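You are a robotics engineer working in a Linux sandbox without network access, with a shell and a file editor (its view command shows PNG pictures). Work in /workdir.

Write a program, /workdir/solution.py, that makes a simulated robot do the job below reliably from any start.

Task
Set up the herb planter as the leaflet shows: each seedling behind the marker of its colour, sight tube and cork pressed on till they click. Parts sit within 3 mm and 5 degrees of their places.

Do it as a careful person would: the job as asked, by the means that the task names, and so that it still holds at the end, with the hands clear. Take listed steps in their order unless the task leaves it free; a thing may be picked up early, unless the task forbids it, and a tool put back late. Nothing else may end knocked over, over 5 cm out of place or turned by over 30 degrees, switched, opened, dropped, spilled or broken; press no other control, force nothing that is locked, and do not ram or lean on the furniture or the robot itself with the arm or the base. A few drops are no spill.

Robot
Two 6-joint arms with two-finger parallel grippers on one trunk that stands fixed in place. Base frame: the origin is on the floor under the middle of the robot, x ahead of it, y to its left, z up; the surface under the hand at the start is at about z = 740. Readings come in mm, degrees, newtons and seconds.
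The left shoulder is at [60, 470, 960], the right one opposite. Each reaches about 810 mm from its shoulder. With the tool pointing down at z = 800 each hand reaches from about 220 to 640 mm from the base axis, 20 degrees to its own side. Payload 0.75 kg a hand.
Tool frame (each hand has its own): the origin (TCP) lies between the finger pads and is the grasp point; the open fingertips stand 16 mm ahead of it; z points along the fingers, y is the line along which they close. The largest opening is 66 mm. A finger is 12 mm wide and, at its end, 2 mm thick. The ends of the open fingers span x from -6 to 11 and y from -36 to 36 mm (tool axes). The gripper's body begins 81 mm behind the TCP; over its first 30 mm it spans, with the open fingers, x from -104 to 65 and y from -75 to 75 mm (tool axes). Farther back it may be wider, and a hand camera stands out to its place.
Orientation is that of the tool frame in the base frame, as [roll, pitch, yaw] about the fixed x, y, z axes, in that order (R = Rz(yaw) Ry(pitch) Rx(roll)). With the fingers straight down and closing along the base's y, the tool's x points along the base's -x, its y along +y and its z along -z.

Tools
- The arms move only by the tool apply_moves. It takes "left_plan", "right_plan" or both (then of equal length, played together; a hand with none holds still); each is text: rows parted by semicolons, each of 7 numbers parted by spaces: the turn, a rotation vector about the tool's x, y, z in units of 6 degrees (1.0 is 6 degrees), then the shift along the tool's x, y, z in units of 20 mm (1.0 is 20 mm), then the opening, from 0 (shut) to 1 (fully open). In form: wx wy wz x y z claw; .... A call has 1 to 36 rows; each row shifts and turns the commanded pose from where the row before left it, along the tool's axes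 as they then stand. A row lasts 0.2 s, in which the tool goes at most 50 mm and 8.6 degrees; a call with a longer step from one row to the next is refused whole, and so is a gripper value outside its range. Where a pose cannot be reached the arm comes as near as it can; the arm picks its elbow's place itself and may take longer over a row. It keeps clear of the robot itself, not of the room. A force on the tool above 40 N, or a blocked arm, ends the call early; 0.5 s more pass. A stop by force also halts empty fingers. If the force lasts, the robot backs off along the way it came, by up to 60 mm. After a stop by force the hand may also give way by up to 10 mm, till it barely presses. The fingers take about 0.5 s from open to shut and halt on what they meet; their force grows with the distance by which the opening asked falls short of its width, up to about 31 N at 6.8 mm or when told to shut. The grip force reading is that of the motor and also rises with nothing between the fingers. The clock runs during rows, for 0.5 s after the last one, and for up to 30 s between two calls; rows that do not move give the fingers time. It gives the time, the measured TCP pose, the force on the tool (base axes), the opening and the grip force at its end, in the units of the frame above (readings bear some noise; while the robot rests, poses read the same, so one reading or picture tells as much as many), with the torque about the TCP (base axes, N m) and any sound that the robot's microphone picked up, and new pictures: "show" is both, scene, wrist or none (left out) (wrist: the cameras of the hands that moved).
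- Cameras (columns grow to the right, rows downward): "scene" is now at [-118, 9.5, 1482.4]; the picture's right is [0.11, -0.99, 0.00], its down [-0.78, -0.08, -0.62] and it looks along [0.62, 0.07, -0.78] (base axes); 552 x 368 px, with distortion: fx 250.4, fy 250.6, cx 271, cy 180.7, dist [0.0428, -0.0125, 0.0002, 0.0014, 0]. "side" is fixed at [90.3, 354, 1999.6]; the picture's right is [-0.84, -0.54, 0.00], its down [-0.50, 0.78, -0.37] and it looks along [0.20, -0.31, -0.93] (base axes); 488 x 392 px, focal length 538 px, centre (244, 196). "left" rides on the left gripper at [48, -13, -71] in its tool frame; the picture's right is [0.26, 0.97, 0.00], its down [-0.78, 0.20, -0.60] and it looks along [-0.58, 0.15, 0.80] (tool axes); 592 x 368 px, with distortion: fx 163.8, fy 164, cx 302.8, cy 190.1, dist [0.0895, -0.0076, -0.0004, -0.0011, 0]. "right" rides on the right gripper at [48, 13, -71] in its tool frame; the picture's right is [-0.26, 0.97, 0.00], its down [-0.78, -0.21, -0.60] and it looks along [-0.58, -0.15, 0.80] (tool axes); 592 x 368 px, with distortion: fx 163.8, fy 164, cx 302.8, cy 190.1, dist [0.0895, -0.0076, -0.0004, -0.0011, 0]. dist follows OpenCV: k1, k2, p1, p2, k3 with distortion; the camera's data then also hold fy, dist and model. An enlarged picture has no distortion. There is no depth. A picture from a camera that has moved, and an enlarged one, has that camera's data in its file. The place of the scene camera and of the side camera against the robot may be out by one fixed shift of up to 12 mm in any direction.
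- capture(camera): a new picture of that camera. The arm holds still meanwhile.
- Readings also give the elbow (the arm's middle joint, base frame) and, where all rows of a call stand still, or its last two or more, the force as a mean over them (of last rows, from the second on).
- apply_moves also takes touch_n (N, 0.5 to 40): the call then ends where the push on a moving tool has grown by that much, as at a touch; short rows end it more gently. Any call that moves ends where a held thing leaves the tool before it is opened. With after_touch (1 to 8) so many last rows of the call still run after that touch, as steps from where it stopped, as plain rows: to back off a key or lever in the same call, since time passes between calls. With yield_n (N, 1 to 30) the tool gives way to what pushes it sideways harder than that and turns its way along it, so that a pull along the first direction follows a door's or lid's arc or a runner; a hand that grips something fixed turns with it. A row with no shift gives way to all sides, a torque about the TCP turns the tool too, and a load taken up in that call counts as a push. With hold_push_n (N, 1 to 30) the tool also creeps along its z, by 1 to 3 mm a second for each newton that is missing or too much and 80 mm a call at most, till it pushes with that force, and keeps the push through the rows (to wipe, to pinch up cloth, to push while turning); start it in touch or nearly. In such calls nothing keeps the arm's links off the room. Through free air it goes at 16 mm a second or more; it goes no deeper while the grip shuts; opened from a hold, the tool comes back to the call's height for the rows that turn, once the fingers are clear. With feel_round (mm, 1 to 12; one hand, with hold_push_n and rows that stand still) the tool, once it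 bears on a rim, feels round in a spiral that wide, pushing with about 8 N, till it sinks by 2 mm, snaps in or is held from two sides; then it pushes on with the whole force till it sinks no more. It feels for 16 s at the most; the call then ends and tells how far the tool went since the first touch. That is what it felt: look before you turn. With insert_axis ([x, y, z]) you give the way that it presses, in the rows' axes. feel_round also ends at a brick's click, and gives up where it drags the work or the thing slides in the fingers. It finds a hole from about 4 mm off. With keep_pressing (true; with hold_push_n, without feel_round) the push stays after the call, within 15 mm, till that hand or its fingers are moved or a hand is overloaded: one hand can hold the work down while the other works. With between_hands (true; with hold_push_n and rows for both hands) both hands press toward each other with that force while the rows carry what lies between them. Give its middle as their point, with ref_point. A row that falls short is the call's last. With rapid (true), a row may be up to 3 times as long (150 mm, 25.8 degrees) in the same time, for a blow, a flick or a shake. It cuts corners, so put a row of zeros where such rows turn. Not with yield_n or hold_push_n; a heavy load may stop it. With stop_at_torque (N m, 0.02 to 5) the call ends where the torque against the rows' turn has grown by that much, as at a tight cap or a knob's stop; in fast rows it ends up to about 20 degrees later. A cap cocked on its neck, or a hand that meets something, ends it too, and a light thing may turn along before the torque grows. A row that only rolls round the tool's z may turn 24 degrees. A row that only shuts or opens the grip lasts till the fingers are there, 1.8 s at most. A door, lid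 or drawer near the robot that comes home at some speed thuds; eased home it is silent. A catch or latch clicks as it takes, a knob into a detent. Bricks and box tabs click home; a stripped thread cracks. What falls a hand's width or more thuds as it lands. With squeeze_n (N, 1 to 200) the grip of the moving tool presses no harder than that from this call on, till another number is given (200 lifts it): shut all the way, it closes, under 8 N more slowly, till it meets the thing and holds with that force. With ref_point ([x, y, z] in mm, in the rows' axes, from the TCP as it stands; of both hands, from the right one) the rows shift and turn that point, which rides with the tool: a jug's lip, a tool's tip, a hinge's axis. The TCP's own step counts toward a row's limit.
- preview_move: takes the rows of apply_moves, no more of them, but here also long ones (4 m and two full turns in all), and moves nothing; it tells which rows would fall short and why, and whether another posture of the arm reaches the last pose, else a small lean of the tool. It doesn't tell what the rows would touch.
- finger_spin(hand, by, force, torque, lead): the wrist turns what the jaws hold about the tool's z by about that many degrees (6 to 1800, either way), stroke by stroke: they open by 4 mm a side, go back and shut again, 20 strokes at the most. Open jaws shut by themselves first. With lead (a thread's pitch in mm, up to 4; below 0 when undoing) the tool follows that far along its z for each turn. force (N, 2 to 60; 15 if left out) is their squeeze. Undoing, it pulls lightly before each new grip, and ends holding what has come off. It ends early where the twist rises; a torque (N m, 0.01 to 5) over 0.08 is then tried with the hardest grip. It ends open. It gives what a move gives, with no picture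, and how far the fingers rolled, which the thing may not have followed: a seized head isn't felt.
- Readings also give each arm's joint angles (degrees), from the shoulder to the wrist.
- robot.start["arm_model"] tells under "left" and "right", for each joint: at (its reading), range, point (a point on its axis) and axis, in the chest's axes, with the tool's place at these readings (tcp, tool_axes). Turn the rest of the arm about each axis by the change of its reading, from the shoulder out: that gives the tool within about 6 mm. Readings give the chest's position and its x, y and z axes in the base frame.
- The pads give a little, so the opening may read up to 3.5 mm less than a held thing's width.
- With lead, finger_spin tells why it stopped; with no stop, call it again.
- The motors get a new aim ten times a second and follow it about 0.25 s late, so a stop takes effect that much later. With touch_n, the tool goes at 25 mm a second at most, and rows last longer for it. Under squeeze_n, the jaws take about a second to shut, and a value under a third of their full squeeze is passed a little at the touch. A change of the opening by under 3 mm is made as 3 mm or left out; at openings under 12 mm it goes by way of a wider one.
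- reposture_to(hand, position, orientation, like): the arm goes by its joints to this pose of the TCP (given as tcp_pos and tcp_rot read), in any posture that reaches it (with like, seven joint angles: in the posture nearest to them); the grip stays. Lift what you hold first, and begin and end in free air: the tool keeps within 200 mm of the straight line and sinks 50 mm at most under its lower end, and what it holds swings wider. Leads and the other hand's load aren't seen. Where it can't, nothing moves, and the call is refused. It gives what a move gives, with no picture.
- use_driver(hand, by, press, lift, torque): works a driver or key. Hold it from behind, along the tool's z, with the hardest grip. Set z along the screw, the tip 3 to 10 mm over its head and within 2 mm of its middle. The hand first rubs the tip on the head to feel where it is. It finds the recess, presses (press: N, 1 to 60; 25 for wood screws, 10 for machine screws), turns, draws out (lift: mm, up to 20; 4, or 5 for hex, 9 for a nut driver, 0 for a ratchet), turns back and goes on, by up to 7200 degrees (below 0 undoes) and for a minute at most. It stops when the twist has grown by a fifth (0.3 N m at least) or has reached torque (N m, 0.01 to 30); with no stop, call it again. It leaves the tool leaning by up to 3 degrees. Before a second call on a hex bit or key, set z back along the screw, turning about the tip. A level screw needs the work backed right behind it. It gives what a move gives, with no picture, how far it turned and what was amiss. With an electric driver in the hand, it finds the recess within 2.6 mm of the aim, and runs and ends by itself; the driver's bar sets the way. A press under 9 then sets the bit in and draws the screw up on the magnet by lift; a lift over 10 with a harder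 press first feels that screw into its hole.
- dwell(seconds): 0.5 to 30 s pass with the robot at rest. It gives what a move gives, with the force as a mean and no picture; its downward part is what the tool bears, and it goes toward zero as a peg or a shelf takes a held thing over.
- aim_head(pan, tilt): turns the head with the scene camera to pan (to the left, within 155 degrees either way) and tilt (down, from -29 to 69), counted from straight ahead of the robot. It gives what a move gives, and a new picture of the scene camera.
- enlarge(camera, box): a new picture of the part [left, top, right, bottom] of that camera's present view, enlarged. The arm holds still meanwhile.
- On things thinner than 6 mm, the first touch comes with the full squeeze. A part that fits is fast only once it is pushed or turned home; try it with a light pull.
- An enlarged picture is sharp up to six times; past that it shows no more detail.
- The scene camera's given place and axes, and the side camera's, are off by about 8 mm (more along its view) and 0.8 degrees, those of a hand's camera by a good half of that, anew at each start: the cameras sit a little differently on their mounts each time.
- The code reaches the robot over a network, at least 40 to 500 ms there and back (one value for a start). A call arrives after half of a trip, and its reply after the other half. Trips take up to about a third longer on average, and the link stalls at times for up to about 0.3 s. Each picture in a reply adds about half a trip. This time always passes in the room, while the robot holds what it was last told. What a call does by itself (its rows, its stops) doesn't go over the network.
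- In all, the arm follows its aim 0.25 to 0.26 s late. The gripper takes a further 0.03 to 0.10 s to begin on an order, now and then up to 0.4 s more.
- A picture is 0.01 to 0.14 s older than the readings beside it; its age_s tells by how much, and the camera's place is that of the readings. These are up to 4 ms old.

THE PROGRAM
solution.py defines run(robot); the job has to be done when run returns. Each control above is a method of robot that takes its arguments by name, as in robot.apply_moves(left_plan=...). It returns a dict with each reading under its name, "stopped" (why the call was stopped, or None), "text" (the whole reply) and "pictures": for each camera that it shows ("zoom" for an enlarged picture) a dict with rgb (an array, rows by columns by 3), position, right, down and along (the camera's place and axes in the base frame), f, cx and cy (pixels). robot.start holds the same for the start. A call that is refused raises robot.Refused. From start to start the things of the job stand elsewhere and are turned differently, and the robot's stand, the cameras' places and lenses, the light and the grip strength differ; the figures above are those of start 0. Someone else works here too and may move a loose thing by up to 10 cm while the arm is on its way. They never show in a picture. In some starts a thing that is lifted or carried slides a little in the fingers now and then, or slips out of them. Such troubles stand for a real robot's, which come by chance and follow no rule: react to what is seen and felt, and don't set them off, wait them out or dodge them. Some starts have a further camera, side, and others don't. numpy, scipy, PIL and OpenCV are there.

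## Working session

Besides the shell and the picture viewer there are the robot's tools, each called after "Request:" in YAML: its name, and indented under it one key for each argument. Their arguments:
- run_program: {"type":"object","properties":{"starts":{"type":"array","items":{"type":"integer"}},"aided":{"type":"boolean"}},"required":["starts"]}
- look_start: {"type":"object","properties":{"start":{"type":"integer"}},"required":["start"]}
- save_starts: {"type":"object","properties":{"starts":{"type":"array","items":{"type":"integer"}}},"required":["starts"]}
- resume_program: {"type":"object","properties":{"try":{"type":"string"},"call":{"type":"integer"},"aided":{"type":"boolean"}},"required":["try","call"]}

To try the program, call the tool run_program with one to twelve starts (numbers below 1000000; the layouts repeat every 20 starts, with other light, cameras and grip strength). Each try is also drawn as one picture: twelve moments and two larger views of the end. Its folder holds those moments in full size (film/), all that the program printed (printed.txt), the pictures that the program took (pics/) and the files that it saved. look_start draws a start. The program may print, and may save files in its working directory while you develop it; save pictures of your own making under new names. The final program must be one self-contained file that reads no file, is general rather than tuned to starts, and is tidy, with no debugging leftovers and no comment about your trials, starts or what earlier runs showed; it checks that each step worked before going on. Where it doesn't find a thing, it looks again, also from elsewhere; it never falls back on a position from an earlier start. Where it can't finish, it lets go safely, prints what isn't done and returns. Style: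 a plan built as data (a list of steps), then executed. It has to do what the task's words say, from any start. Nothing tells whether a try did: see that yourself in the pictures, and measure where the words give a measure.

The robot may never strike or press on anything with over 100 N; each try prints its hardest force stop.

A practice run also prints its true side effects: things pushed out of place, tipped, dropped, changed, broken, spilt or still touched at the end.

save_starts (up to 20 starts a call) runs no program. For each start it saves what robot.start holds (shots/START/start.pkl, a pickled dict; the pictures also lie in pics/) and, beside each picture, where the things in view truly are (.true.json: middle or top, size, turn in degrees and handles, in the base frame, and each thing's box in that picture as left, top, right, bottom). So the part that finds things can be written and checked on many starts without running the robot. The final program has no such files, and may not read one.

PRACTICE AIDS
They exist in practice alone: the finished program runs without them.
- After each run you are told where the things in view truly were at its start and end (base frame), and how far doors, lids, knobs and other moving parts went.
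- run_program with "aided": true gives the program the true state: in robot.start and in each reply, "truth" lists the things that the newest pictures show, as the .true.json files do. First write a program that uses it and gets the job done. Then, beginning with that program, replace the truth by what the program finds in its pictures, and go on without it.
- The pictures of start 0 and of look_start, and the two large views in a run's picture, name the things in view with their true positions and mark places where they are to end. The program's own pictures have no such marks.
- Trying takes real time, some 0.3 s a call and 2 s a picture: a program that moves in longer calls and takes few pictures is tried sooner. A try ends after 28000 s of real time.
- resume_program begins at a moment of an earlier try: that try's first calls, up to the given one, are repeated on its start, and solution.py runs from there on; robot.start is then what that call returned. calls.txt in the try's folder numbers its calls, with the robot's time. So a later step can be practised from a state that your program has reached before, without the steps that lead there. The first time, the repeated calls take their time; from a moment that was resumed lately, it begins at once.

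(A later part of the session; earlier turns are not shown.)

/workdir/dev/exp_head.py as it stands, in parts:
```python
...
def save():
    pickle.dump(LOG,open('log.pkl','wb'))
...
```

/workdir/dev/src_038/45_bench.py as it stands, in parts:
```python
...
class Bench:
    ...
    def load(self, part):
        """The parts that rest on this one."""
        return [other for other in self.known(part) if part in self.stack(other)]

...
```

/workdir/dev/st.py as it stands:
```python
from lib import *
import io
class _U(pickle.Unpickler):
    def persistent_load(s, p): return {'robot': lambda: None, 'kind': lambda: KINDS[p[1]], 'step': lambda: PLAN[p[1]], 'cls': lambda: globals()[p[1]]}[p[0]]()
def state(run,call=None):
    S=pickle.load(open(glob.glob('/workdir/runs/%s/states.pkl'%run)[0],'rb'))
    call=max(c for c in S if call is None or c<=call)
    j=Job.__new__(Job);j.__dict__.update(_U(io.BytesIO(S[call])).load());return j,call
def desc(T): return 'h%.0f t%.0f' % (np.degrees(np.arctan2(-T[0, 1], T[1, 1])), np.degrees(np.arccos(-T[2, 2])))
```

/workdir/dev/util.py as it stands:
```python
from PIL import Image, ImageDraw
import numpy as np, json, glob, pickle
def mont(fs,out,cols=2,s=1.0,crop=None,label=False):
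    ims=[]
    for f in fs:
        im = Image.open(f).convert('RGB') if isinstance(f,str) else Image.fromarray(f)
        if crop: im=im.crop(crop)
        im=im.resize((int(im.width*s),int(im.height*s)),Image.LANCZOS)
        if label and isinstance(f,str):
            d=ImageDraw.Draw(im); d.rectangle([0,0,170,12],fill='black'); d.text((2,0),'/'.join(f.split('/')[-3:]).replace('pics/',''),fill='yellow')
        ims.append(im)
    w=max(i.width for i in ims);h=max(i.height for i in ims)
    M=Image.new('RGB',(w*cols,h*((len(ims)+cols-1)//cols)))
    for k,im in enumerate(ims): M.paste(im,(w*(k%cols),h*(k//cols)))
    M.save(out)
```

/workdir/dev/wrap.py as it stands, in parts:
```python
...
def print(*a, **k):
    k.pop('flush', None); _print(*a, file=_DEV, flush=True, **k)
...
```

View /workdir/dev/o.png

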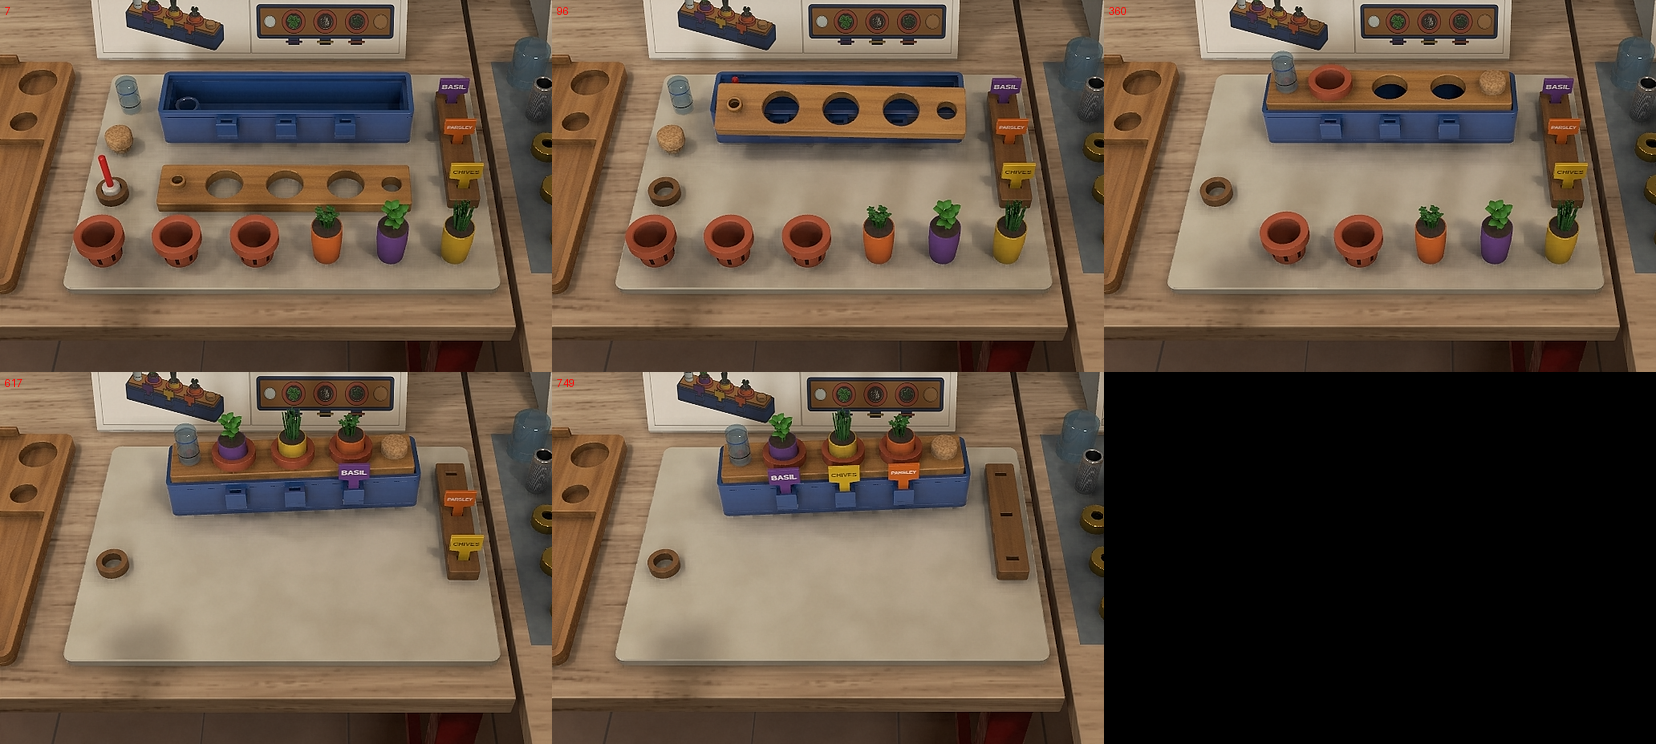

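```bash
cd /workdir && ls runs/038_start306/pics | grep png | awk -F_ '$1>555 && $1<640' | tr '\n' ' '; python3 -c "
from PIL import Image,ImageDraw
import glob
fs=[f for f in sorted(glob.glob('runs/038_start306/pics/*.png')) if 580<int(f.split('/')[-1][:3])<616]
fs=fs[-12:]
W=Image.new('RGB',(592*3,368*4))
for i,f in enumerate(fs):
    im=Image.open(f).convert('RGB'); ImageDraw.Draw(im).text((5,5),f.split('/')[-1],fill=(255,0,0)); W.paste(im,(592*(i%3),368*(i//3)))
W.save('dev/o.png')"; sed -n 545,580p runs/038_start306/calls.txt
```

```text
560_left.png 561_zoom.png 564_right.png 567_right.png 568_zoom.png 573_right.png 574_zoom.png 578_right.png 579_zoom.png 581_right.png 582_zoom.png 590_right.png 591_zoom.png 593_right.png 594_zoom.png 598_right.png 599_zoom.png 602_left.png 605_left.png 606_zoom.png 616_scene.png 617_zoom.png 618_zoom.png 620_left.png 623_left.png 624_zoom.png 631_left.png 632_zoom.png 636_left.png 637_zoom.png 639_left.png 545 892.6 s apply_moves
546 892.7 s capture
547 893.5 s enlarge
548 896.2 s apply_moves
549 897.6 s apply_moves
550 899.9 s apply_moves
551 900.0 s capture
552 900.8 s enlarge
553 907.5 s apply_moves
554 912.5 s apply_moves
555 912.6 s capture
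556 915.3 s apply_moves
557 916.9 s apply_moves
558 917.0 s capture
559 917.8 s enlarge
560 920.2 s apply_moves
561 921.2 s apply_moves
562 922.6 s apply_moves
563 924.1 s apply_moves
564 925.7 s apply_moves
565 927.3 s apply_moves
566 929.9 s apply_moves
567 935.1 s apply_moves
568 935.2 s capture
569 935.4 s enlarge
570 935.5 s enlarge
571 952.7 s apply_moves
572 952.8 s capture
573 955.4 s apply_moves
574 957.0 s apply_moves
575 957.1 s capture
576 957.8 s enlarge
577 960.1 s apply_moves
578 961.1 s apply_moves
579 962.2 s apply_moves
580 963.6 s apply_moves
```

View /workdir/dev/o.png

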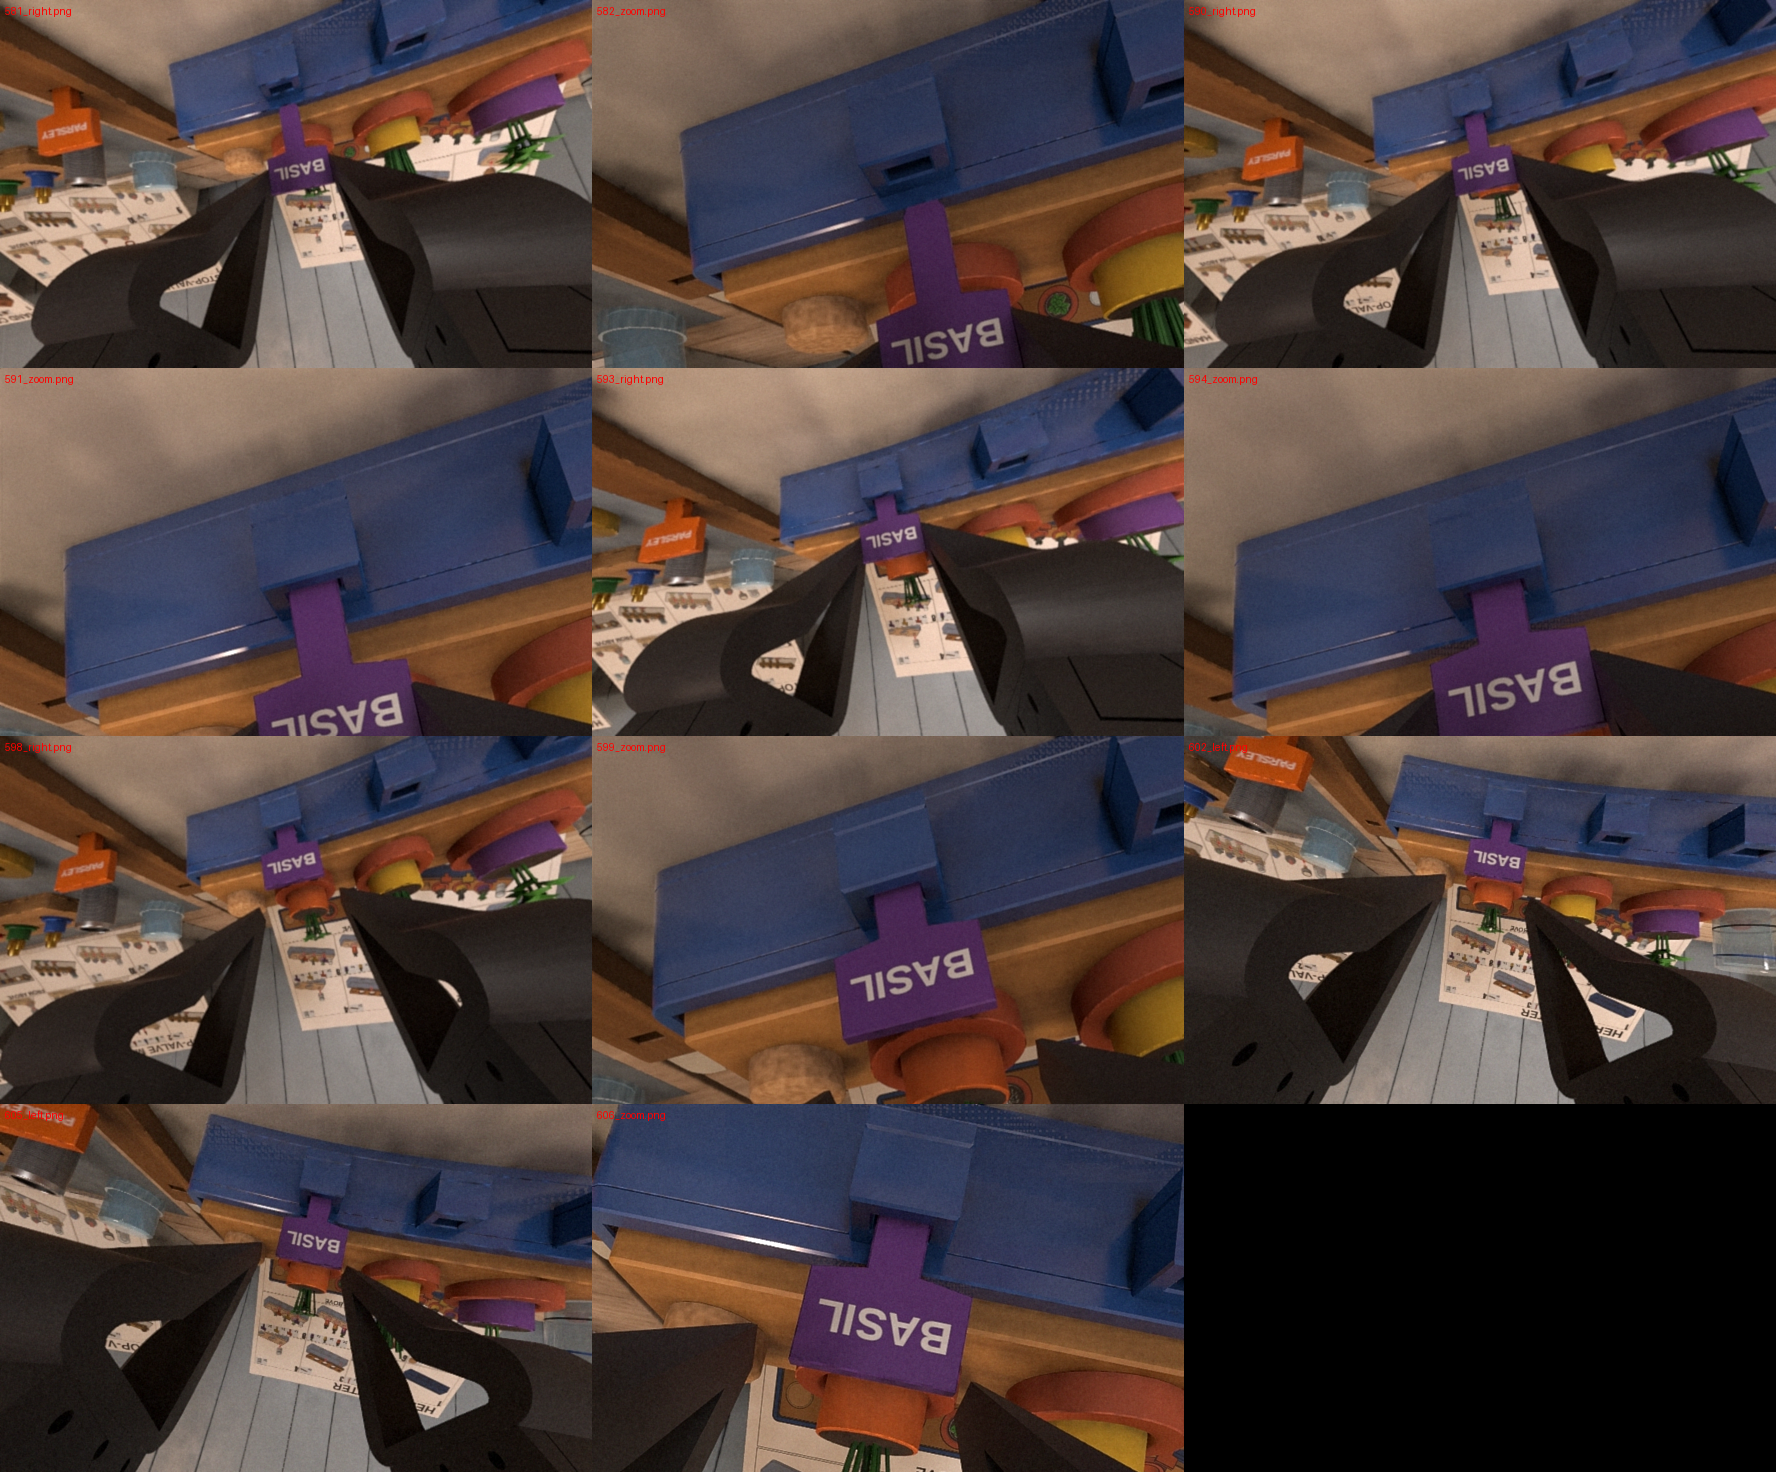

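```bash
cd /workdir && python3 -c "
from PIL import Image,ImageDraw
import glob,json
fs=['runs/038_start306/pics/'+n+'.png' for n in ('602_left','620_left','605_left','623_left')]
W=Image.new('RGB',(888*2,552*2))
for i,f in enumerate(fs):
    im=Image.open(f).convert('RGB').resize((888,552),Image.LANCZOS); ImageDraw.Draw(im).text((5,5),f.split('/')[-1],fill=(255,0,0)); W.paste(im,(888*(i%2),552*(i//2)))
    j=json.load(open(f[:-4]+'.json')); print(f[-12:],j.get('position'),j.get('along'))
W.save('dev/o.png')"
```

```text
602_left.png [466.5, -17.3, 876.1] [0.9852, -0.0617, -0.1598]
620_left.png [477.7, -24.1, 870.2] [0.99, -0.1136, -0.0843]
605_left.png [476.7, -19.9, 859.2] [0.989, -0.0456, -0.1405]
623_left.png [484.9, -21.9, 851.9] [0.9892, -0.1382, -0.0493]
```

View /workdir/dev/o.png

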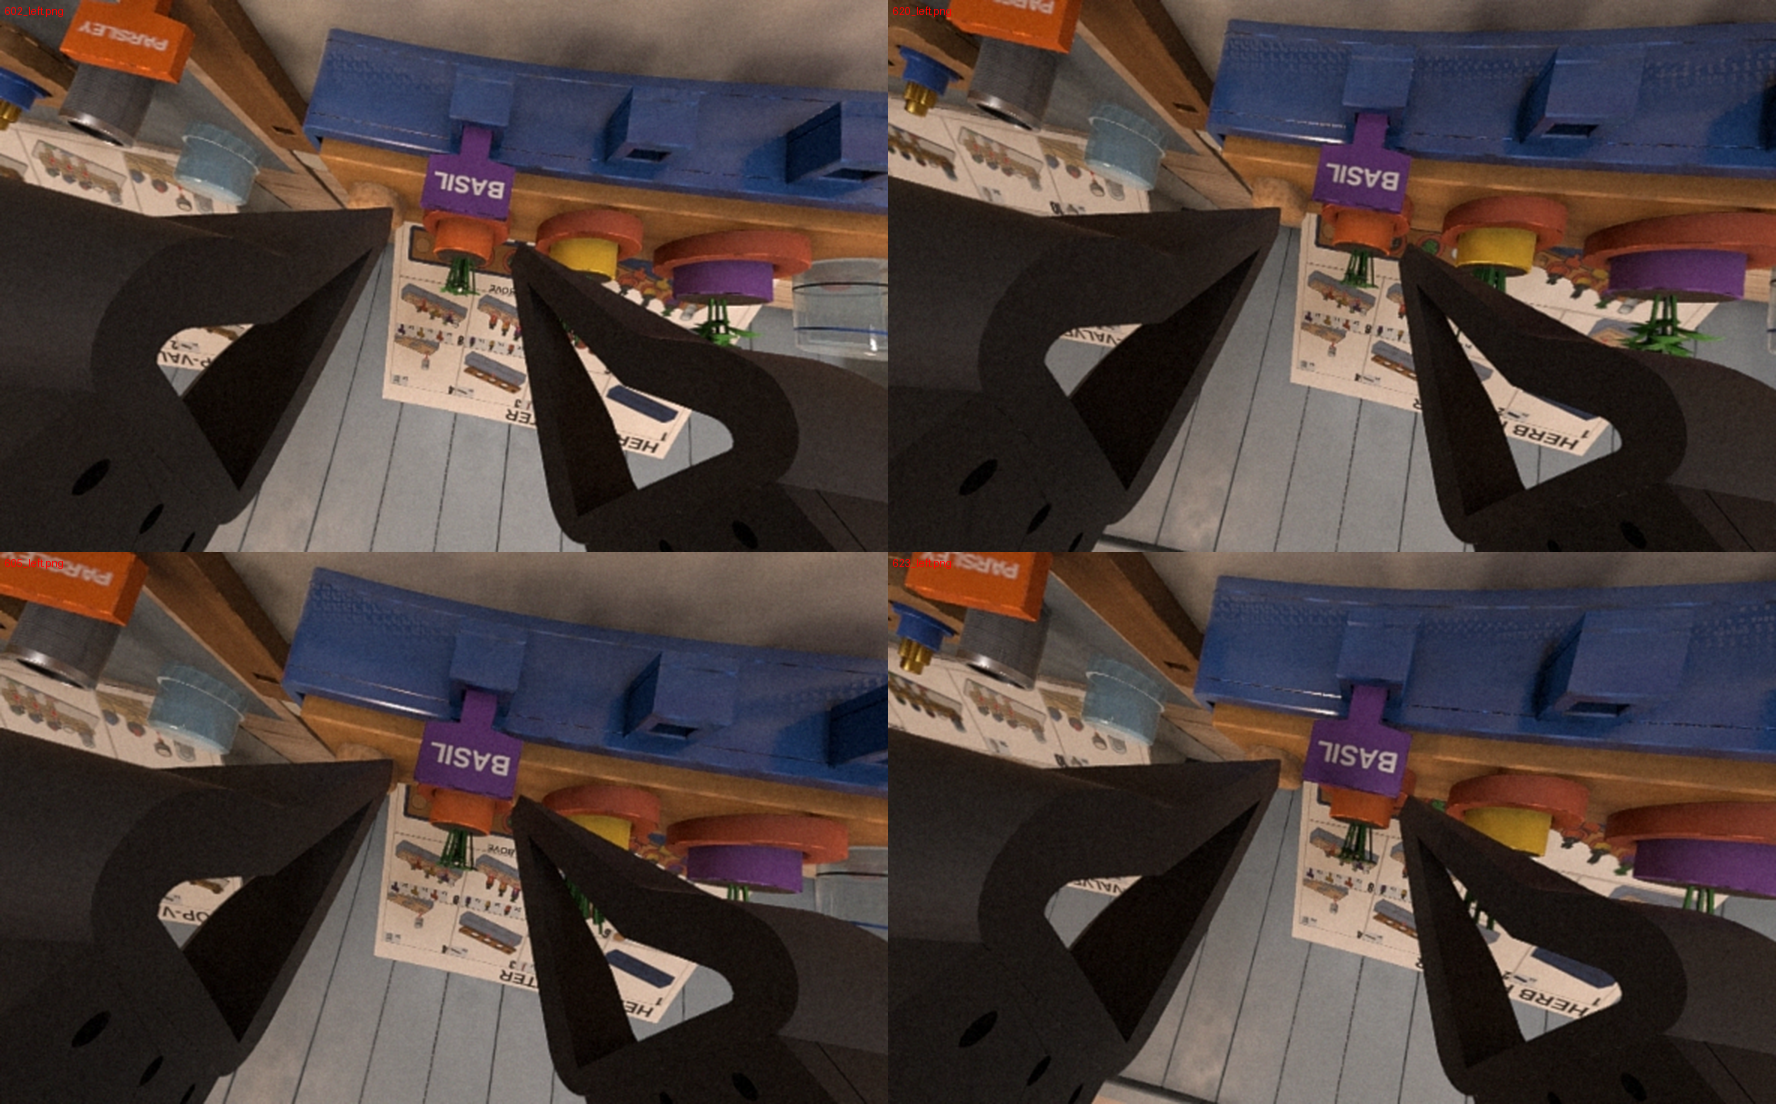

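```bash
cd /workdir && cat > dev/sheet.py <<'P'
import sys,glob
from PIL import Image,ImageDraw
run=sys.argv[1]; lo,hi=int(sys.argv[2]),int(sys.argv[3]); 
fs=[f for f in sorted(glob.glob(f'runs/{run}/pics/*.png'),key=lambda f:int(f.split('/')[-1].split('_')[0])) if lo<=int(f.split('/')[-1].split('_')[0])<=hi]
if len(sys.argv)>4: fs=[f for f in fs if any(k in f for k in sys.argv[4:])]
print([f.split('/')[-1] for f in fs]); fs=fs[:12]
c=3 if len(fs)<=9 else 4; w,h=(560,360) if c==3 else (444,280)
W=Image.new('RGB',(w*c,h*((len(fs)+c-1)//c)))
for i,f in enumerate(fs):
    im=Image.open(f).convert('RGB').resize((w,h),Image.LANCZOS); ImageDraw.Draw(im).text((5,5),f.split('/')[-1],fill=(255,0,0)); W.paste(im,(w*(i%c),h*(i//c)))
W.save('dev/o.png')
P
python3 dev/sheet.py 038_start302 549 580 zoom
```

```text
['549_zoom.png', '550_zoom.png', '554_zoom.png', '558_zoom.png', '562_zoom.png', '567_zoom.png', '568_zoom.png', '572_zoom.png', '576_zoom.png', '580_zoom.png']
```

View /workdir/dev/o.png

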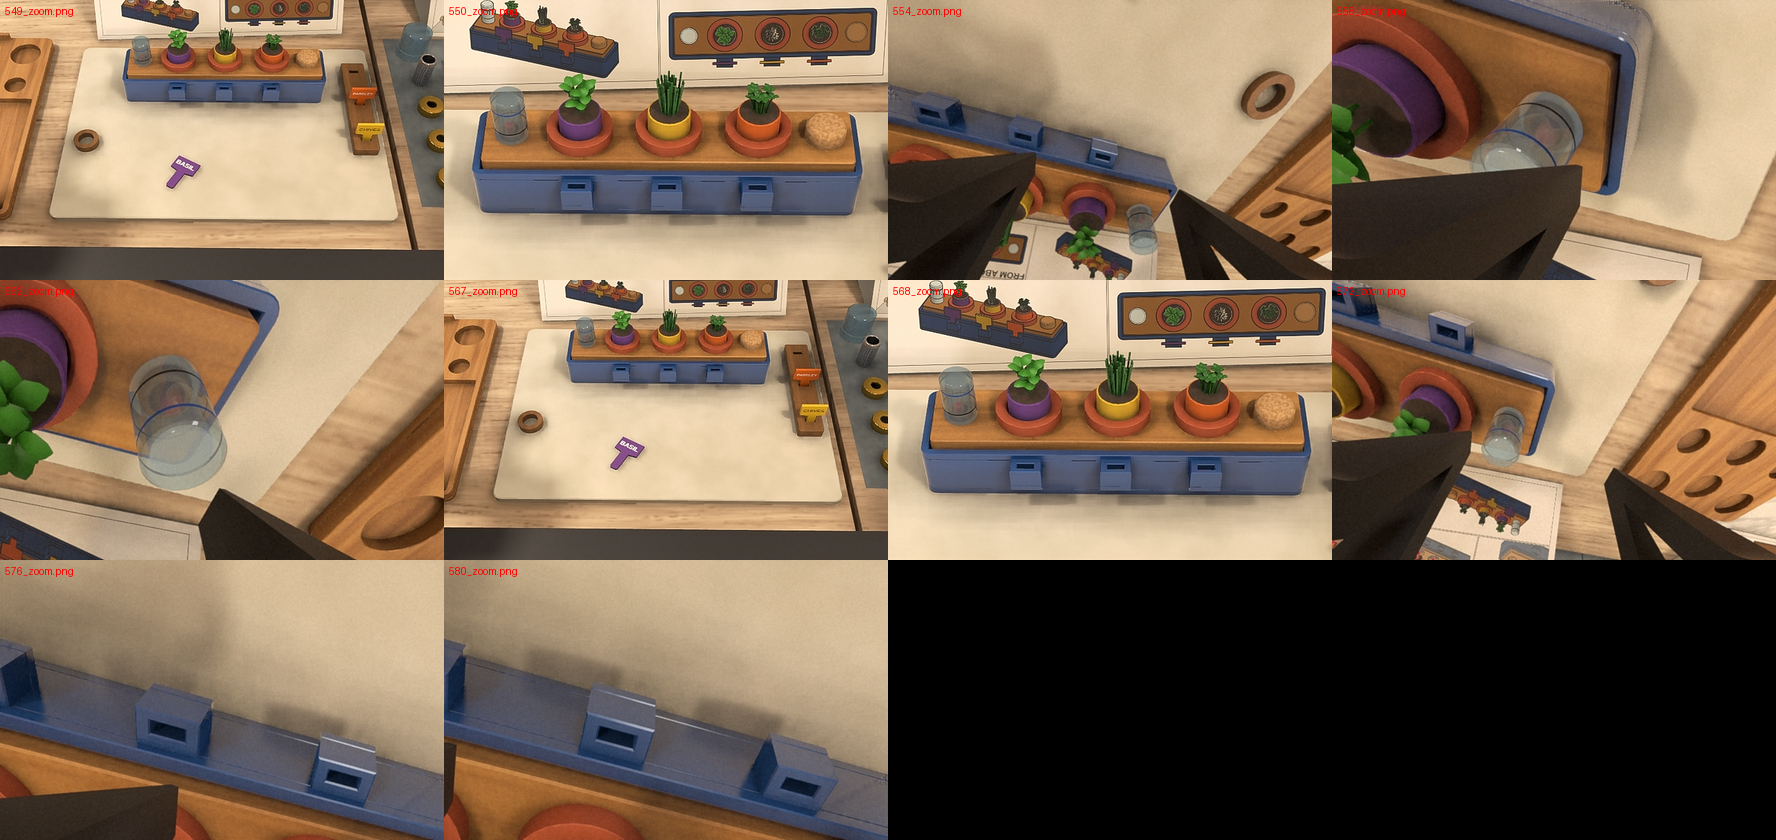

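```bash
cd /workdir && python3 dev/sheet.py 038_start309 236 262 && cp dev/o.png dev/o1.png && python3 dev/sheet.py 038_start303 184 203; cat dev/wrap.py | head -150; cat dev/t70.py; cat dev/lib.py | head -60
```

```text
['237_left.png', '250_right.png', '257_scene.png', '258_zoom.png', '259_zoom.png', '261_left.png']
['193_right.png', '200_scene.png', '201_zoom.png', '202_zoom.png']


# ======================= development only =======================
import pickle, time, traceback, os, glob, json
np.set_printoptions(precision=1, suppress=True, linewidth=220)
LOG, TRUTH, CALLS = [], {}, [0]
_DEV = open('dev.txt', 'w'); _print = print
def print(*a, **k):
    k.pop('flush', None); _print(*a, file=_DEV, flush=True, **k)
OPT = json.load(open('/workdir/dev/opt.json')) if os.path.exists('/workdir/dev/opt.json') else {}
_rd = Hand.read
def _r2(s, reply): _rd(s, reply); s.force = np.array(reply[s.side + '_contact_force'])
Hand.read = _r2
DROP = {}
class Spy:
    def __init__(s, robot): s._r = robot; s.start = robot.start; s.Refused = robot.Refused; s.t = 0
    def __getattr__(s, name):
        def call(**k):
            CALLS[0] += 1
            cut = DROP.pop('cut', None) if name == 'apply_moves' else None
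            if cut:
                key = cut[0] + '_plan'; rows = [q.split() for q in k[key].split(';')]; n0 = OPT.get('row0', 1); n = min(n0 + int(cut[1] * (min(len(rows), OPT.get('rows', 99) + 1) - n0)), len(rows) - 1)
                for q in rows[n:]: q[6] = '%.3f' % min(1, (cut[2] + 9) / 66)
                k[key] = '; '.join(' '.join(q) for q in rows[:n + 3])
            r = getattr(s._r, name)(**k); s.t = r.get('t', s.t)
            if cut: r = dict(r); r['stopped'] = 'forced drop'; r[cut[0] + '_finger_gap'] = 0.0; say('FORCED DROP at row', n, 'of', len(rows))
            for p in (r.get('pictures') or {}).values(): p['call'] = CALLS[0]
            if r.get('truth'): TRUTH['now'] = r['truth']
            extra = [l for l in r['text'].split('\n') if not l.startswith(('left', 'right', 'chest', 't:', 'head')) and name == 'apply_moves']
            if extra: print('      #%d' % CALLS[0], extra)
            return r
        return call
def say(*a): print('#%d' % CALLS[0], *a, flush=True)
_vinit = View.__init__
def _vi(s, picture, mount=None): _vinit(s, picture, mount); s.call = picture.get('call')
View.__init__ = _vi
NAMES = {id(k.shape): n for n, k in KINDS.items()}
LAST = {}
_frun = Fit.run
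def _fr(s, views, reaches):
    before, b0 = [b.pose for b in s.bodies], s.bearer
    _frun(s, views, reaches)
    e = dict(calls=[v.call for v in views], mount=views[0].mount, bearer=b0, start=s.start, slack=s.slacks[0], reaches=reaches, out=(s.bearer, s.doubt), truth=TRUTH.get('now'), tag=LAST.get('tag'), gap=LAST.get('gap'),
             bodies=[dict(name=NAMES.get(id(b.shape)), before=p, start=b.start, pose=b.pose, slack=b.slack, rides=b.rides, used=b.used, pivot=b.pivot[:3, 3], seen=b.seen, support=b.support) for b, p in zip(s.bodies, before)])
    if reaches in ((2, 2), (30, 10, 5, 3)) or len(views) > 1: LOG.append(e)
    if LAST.get('tag'):
        if reaches not in ((2, 2), (30, 10, 5, 3)):
            LAST['n'] = LAST.get('n', 0) + 1
            return s
        t = 'fit%d %s d=%s %.2f' % (LAST.pop('n', 0), LAST['tag'], step_between(s.start, s.bearer), s.support)
        for b, q in zip(s.bodies, e['bodies']):
            if b.rides and b.used or q['name'] and q['name'] == LAST.get('focus') and np.allclose(b.start, LAST.get('fpose')):
                t += ' | %s %s %d/%.2f' % (q['name'], -b.way_back(), b.seen, b.support)
            elif q['name'] and b.seen > 20 and b.support < 0.35: t += ' | ?%s %d/%.2f' % (q['name'], b.seen, b.support)
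        say('   ', t)
    return s
Fit.run = _fr
def wrap(cls, name, before=None, after=None):
    f = getattr(cls, name)
    def g(s, *a, **k):
        if before: before(s, *a, **k)
        try: return f(s, *a, **k)
        finally:
            if after: after(s, *a, **k)
    setattr(cls, name, g)
def _lb(s, hand, focus=None, *a, **k): LAST.update(tag=hand.side, gap=hand.gap, focus=focus and focus.name, fpose=focus.pose if focus else np.eye(4))
def _la(s, hand, *a, **k):
    LAST['tag'] = None
    if LAST.get('put') and s.bench.placed(LAST['put'][1].base):
        part, step, spin = LAST['put']
        P = hand.pose @ hand.hold if hand.part else part.pose
        if P is not None: say('      off', step_between(spin, inverse(s.bench.seat(step)) @ P), 'gap', hand.gap, 'F', hand.force)
wrap(Job, 'look', _lb, _la)
wrap(Job, 'calibrate', lambda s, h: LAST.update(tag='cal ' + h.side, gap=60, focus=None, fpose=np.eye(4)), lambda s, h: (LAST.update(tag=None), say('calibrated', h.side, h.mount[:3, 3], LAST.get('sharp'), 'true-read', step_between(h.read_pose, h.pose))))
_fm = find_mount
def find_mount(*a):
    r = _fm(*a); LAST['sharp'] = '%.2f' % r[1]; return r
def _desc(T): return 'h%.0f t%.0f' % (np.degrees(np.arctan2(-T[0, 1], T[1, 1])), np.degrees(np.arccos(-T[2, 2])))
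wrap(Job, 'fetch', lambda s, part, grip: say('FETCH', part.name, part.pose[:3, 3], 'lean %.0f' % lean_of(part.pose), grip.hand.side, _desc(part.pose @ grip.tool), 't', s.robot.t))
wrap(Job, 'put', lambda s, h, step, spin: (LAST.update(put=(h.part, step, spin)), say('PUT', step.name, step.at if step.name == 'stop' else '', 'gap', h.gap, _desc(s.bench.seat(step) @ spin @ inverse(h.hold)))), lambda s, *a: LAST.update(put=None))
def _mapped(p): return '%s %s lean %.0f toward %.0f roll %.0f' % (p.name, carry(p.pose, p.kind.shape.middle), lean_of(p.pose), np.degrees(np.arctan2(p.pose[1, 2], p.pose[0, 2])), np.degrees(np.arcsin(p.pose[2, 1])))
wrap(Job, 'scout', lambda s, p: say('SCOUT', p.name), lambda s, p: p.pose is not None and say('SCOUTED', _mapped(p), 'trough', s.bench.trough.pose[:3, 3]))
wrap(Job, 'dislodge', lambda s, p: say('DISLODGE', _mapped(p)))
wrap(Job, 'grasp', lambda s, p, g: tumbled(p.pose) and say('   GRASP', g.hand.side, _desc(p.pose @ g.tool), 'pad', carry(g.tool, PAD), 'width %.1f' % g.width))
_tr = Bench.trial
def _t2(s, part, view, camera, masks, frame, slack, reaches):
    tag, LAST['tag'] = LAST.get('tag'), None
    r = _tr(s, part, view, camera, masks, frame, slack, reaches); LAST['tag'] = tag; LAST.setdefault('trials', []).append((round(float(r[0]), 2), round(lean_of(r[1])), 'a' if slack is ASKEW else 'r')); return r
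Bench.trial = _t2
SEARCH = []
def _logged(name):
    f0 = getattr(Bench, name)
    def g(s, part, view, camera, *a):
        LAST['trials'] = []
        if a:
            f = io.BytesIO(); _P(f).dump(dict(what=name, bench=s, part=part, view=view, camera=camera, masks=a[0], area=a[1], call=CALLS[0], truth=TRUTH.get('now'))); SEARCH.append(f.getvalue()); pickle.dump(SEARCH, open('search.pkl', 'wb'))
        r = f0(s, part, view, camera, *a)
        if CALLS[0] > 7: say('  ', name, part.name, ' '.join('%s/%d%s' % t for t in sorted(LAST['trials'])[::-1][:4]), np.array(r).round().tolist() if name == 'clues' else '')
        return r
    setattr(Bench, name, g)
for _n in ('search', 'clues', 'examine'): _logged(_n)
wrap(Job, 'press', lambda s, part: say('PRESS', part.name))
def _lu(s, goal, point):
    lv = carry(goal, point)[2]
    say('      line_up %d' % (CALLS[0] - LAST['c']), step_between(goal @ pose(point), s.gauge.pose(s.dipped(s.mean_angles, point, lv)) @ pose(point)), 'up %.1f' % (carry(s.pose, point)[2] - lv)); LAST['goal'] = goal
wrap(Hand, 'line_up', lambda s, *a: LAST.update(c=CALLS[0]), _lu)
wrap(Hand, 'sink', lambda s, *a: LAST.update(c=CALLS[0]), lambda s, point, h, d=0: say('      sink %d' % (CALLS[0] - LAST['c']), step_between(LAST['goal'] @ pose(point), s.pose @ pose(point)), 'F', s.force))
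wrap(Hand, 'set_fingers', None, lambda s, o, **k: o == 0 and say('      shut', s.gap))
wrap(Hand, 'push', None, lambda s, goal, point, force: say('      push', force, step_between(goal @ pose(point), s.pose @ pose(point)), 'F', s.force))
def _sv(s, *a):
    e = LOG[-1] if LOG else {}
    say('survey missing', [p.name for p in s.parts if p.pose is None], ' '.join('%s %.2f' % (b['name'].replace('seedling', 's').replace('marker', 'm'), b['support']) for b in e.get('bodies', ()) if b['name'] and b['support'] < 0.65))
    for q in TRUTH.get('now') or ():
        if q['tilt'] > 5 and q['centre'][2] < 950: print('   TILTED', q['name'], q['centre'], q['yaw'], q['tilt'])
    for p in s.known():
        if tumbled(p.pose): print('   MAPPED', p.name, carry(p.pose, p.kind.shape.middle), 'lean %.0f toward %.0f' % (lean_of(p.pose), np.degrees(np.arctan2(p.pose[1, 2], p.pose[0, 2]))), 'trough', s.trough.pose[:3, 3])
wrap(Bench, 'survey', None, _sv)
import io, sys, re
JOINT = []
_cmd = Hand.command
def _c(s, aims, rest=1, **k):
    f, names = sys._getframe(1), []
    while f and len(names) < 5:
        if f.f_code.co_name not in ('g', '<lambda>'): names.append(f.f_code.co_name)
        f = f.f_back
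    e = dict(call=CALLS[0] + 1, side=s.side, by=names, part=s.part and s.part.name, aim0=s.aim, q0=s.angles, aims=list(aims), strain=s.strain, sag=s.sag, friction=s.friction, hold=s.hold, F0=s.force)
    if s.part and DROP.get('now') and names[1] == 'travel':
        DROP['now'] = False; DROP['cut'] = (s.side, DROP['rng'].uniform(), s.held_gap)
    try: _cmd(s, aims, rest, **k)
    except Trouble:
        if s.part and not s.holds: say('SLIP', s.part.name, 'at', (s.pose @ s.hold)[:3, 3], 'from', s.part.last[:3, 3], names[1:4], 'F', s.force)
        raise
    finally:
        e.update(aim=s.aim, q=s.angles, F=s.force, pose=s.pose, J=s.slopes(s.angles, s.hold[:3, 3] if s.part else PAD)); JOINT.append(e)
Hand.command = _c
class _P(pickle.Pickler):
    def persistent_id(s, o):
        if isinstance(o, Spy): return ('robot', 0)
        if isinstance(o, Kind): return ('kind', [n for n, k in KINDS.items() if k is o][0])
        if isinstance(o, Step) and o in PLAN: return ('step', PLAN.index(o))
        if isinstance(o, type) and globals().get(o.__name__) is o and o.__module__ == Job.__module__: return ('cls', o.__name__)
class _U(pickle.Unpickler):
    def persistent_load(s, p): return {'robot': lambda: LAST['robot'], 'kind': lambda: KINDS[p[1]], 'step': lambda: PLAN[p[1]], 'cls': lambda: globals()[p[1]]}[p[0]]()
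STATES = {}
def _dump(s, *a):
    f = io.BytesIO(); _P(f).dump(s.__dict__); STATES[CALLS[0]] = f.getvalue()
    pickle.dump(STATES, open('states.pkl', 'wb'))
wrap(Job, 'advance', _dump)
_jinit = Job.__init__
def _time_of(r, c): return [float(re.findall(r'[0-9.]+', l)[1]) for l in open('/workdir/runs/%s/calls.txt' % r) if l.split()[0] == str(c)][0]
from st import *
from show import picmap
import time
class Fake:
    def __init__(s,files): s.f=list(files)
    def capture(s,camera): return {'pictures':{camera:loadpic(s.f.pop(0))}}
    def enlarge(s,camera,box): return {'pictures':{'zoom':loadpic(s.f.pop(0))}}
for run,call,st in [a.split(':') for a in sys.argv[1:]]:
    j,c=state(run,int(st)); m=picmap(glob.glob('/workdir/runs/'+run)[0]); call=int(call)
    b=j.bench; b.robot=Fake([m[call-2],m[call-1],m[call]])
    for h in j.hands:
        if h.part: h.part.lose(h.pose@h.hold); h.part=None
    tr=Bench.trial; L=[]
    def t2(s,part,*a):
        r=tr(s,part,*a); L.append((part.name,round(r[0],2),r[1][:3,3].round(1).tolist(),round(lean_of(r[1]),1))); return r
    Bench.trial=t2; t=time.time(); b.survey([]); Bench.trial=tr
    print(run,c,time.time()-t)
    for l in L:
        if l[0]=='deck': print('   ',l)
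    d=[p for p in b.parts if p.name=='deck'][0]
    print(b.trough.pose[:3,3], None if d.pose is None else step_between(b.trough.pose,d.pose))
    if d.pose is not None:
        r=next_carry(b,j.hands,d,PLAN[1]); print(r and (r[0].hand.side,desc(d.pose@r[0].tool),carry(r[0].tool,PAD),r[2].name))
import glob, json, pickle, sys, os
import numpy as np
from PIL import Image
sys.path.insert(0,'/workdir/dev')
from util import mont
np.set_printoptions(precision=2, suppress=True, linewidth=200)
for f in sorted(glob.glob('/workdir/src/[1-8]*.py')):
    exec(compile(open(f).read(),f,'exec'),globals())
def loadpic(f):
    c=json.load(open(f[:-4]+'.json')); c['rgb']=np.array(Image.open(f).convert('RGB')); return c
def draw(view,camera,bodies,s=2,reach=3):
    im=cv2.resize(view.rgb.astype(np.uint8),None,fx=s,fy=s,interpolation=cv2.INTER_CUBIC)
    p=Probes(view,camera,bodies); p.search(reach)
    miss,trust=p.match(np.zeros(len(p.pixel)),1.0)
    for u,t in zip(p.pixel,trust):
        x,y=(u+0.5)*s-0.5
        cv2.circle(im,(int(round(x*16)),int(round(y*16))),14,(0,255,0) if t>0.45 else (255,0,255),-1,cv2.LINE_AA,4)
    return im
def tcp(o,side): return pose(o[side+'_tcp_pos'],Rotation.from_euler('xyz',o[side+'_tcp_rot'],degrees=True).as_matrix())
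```

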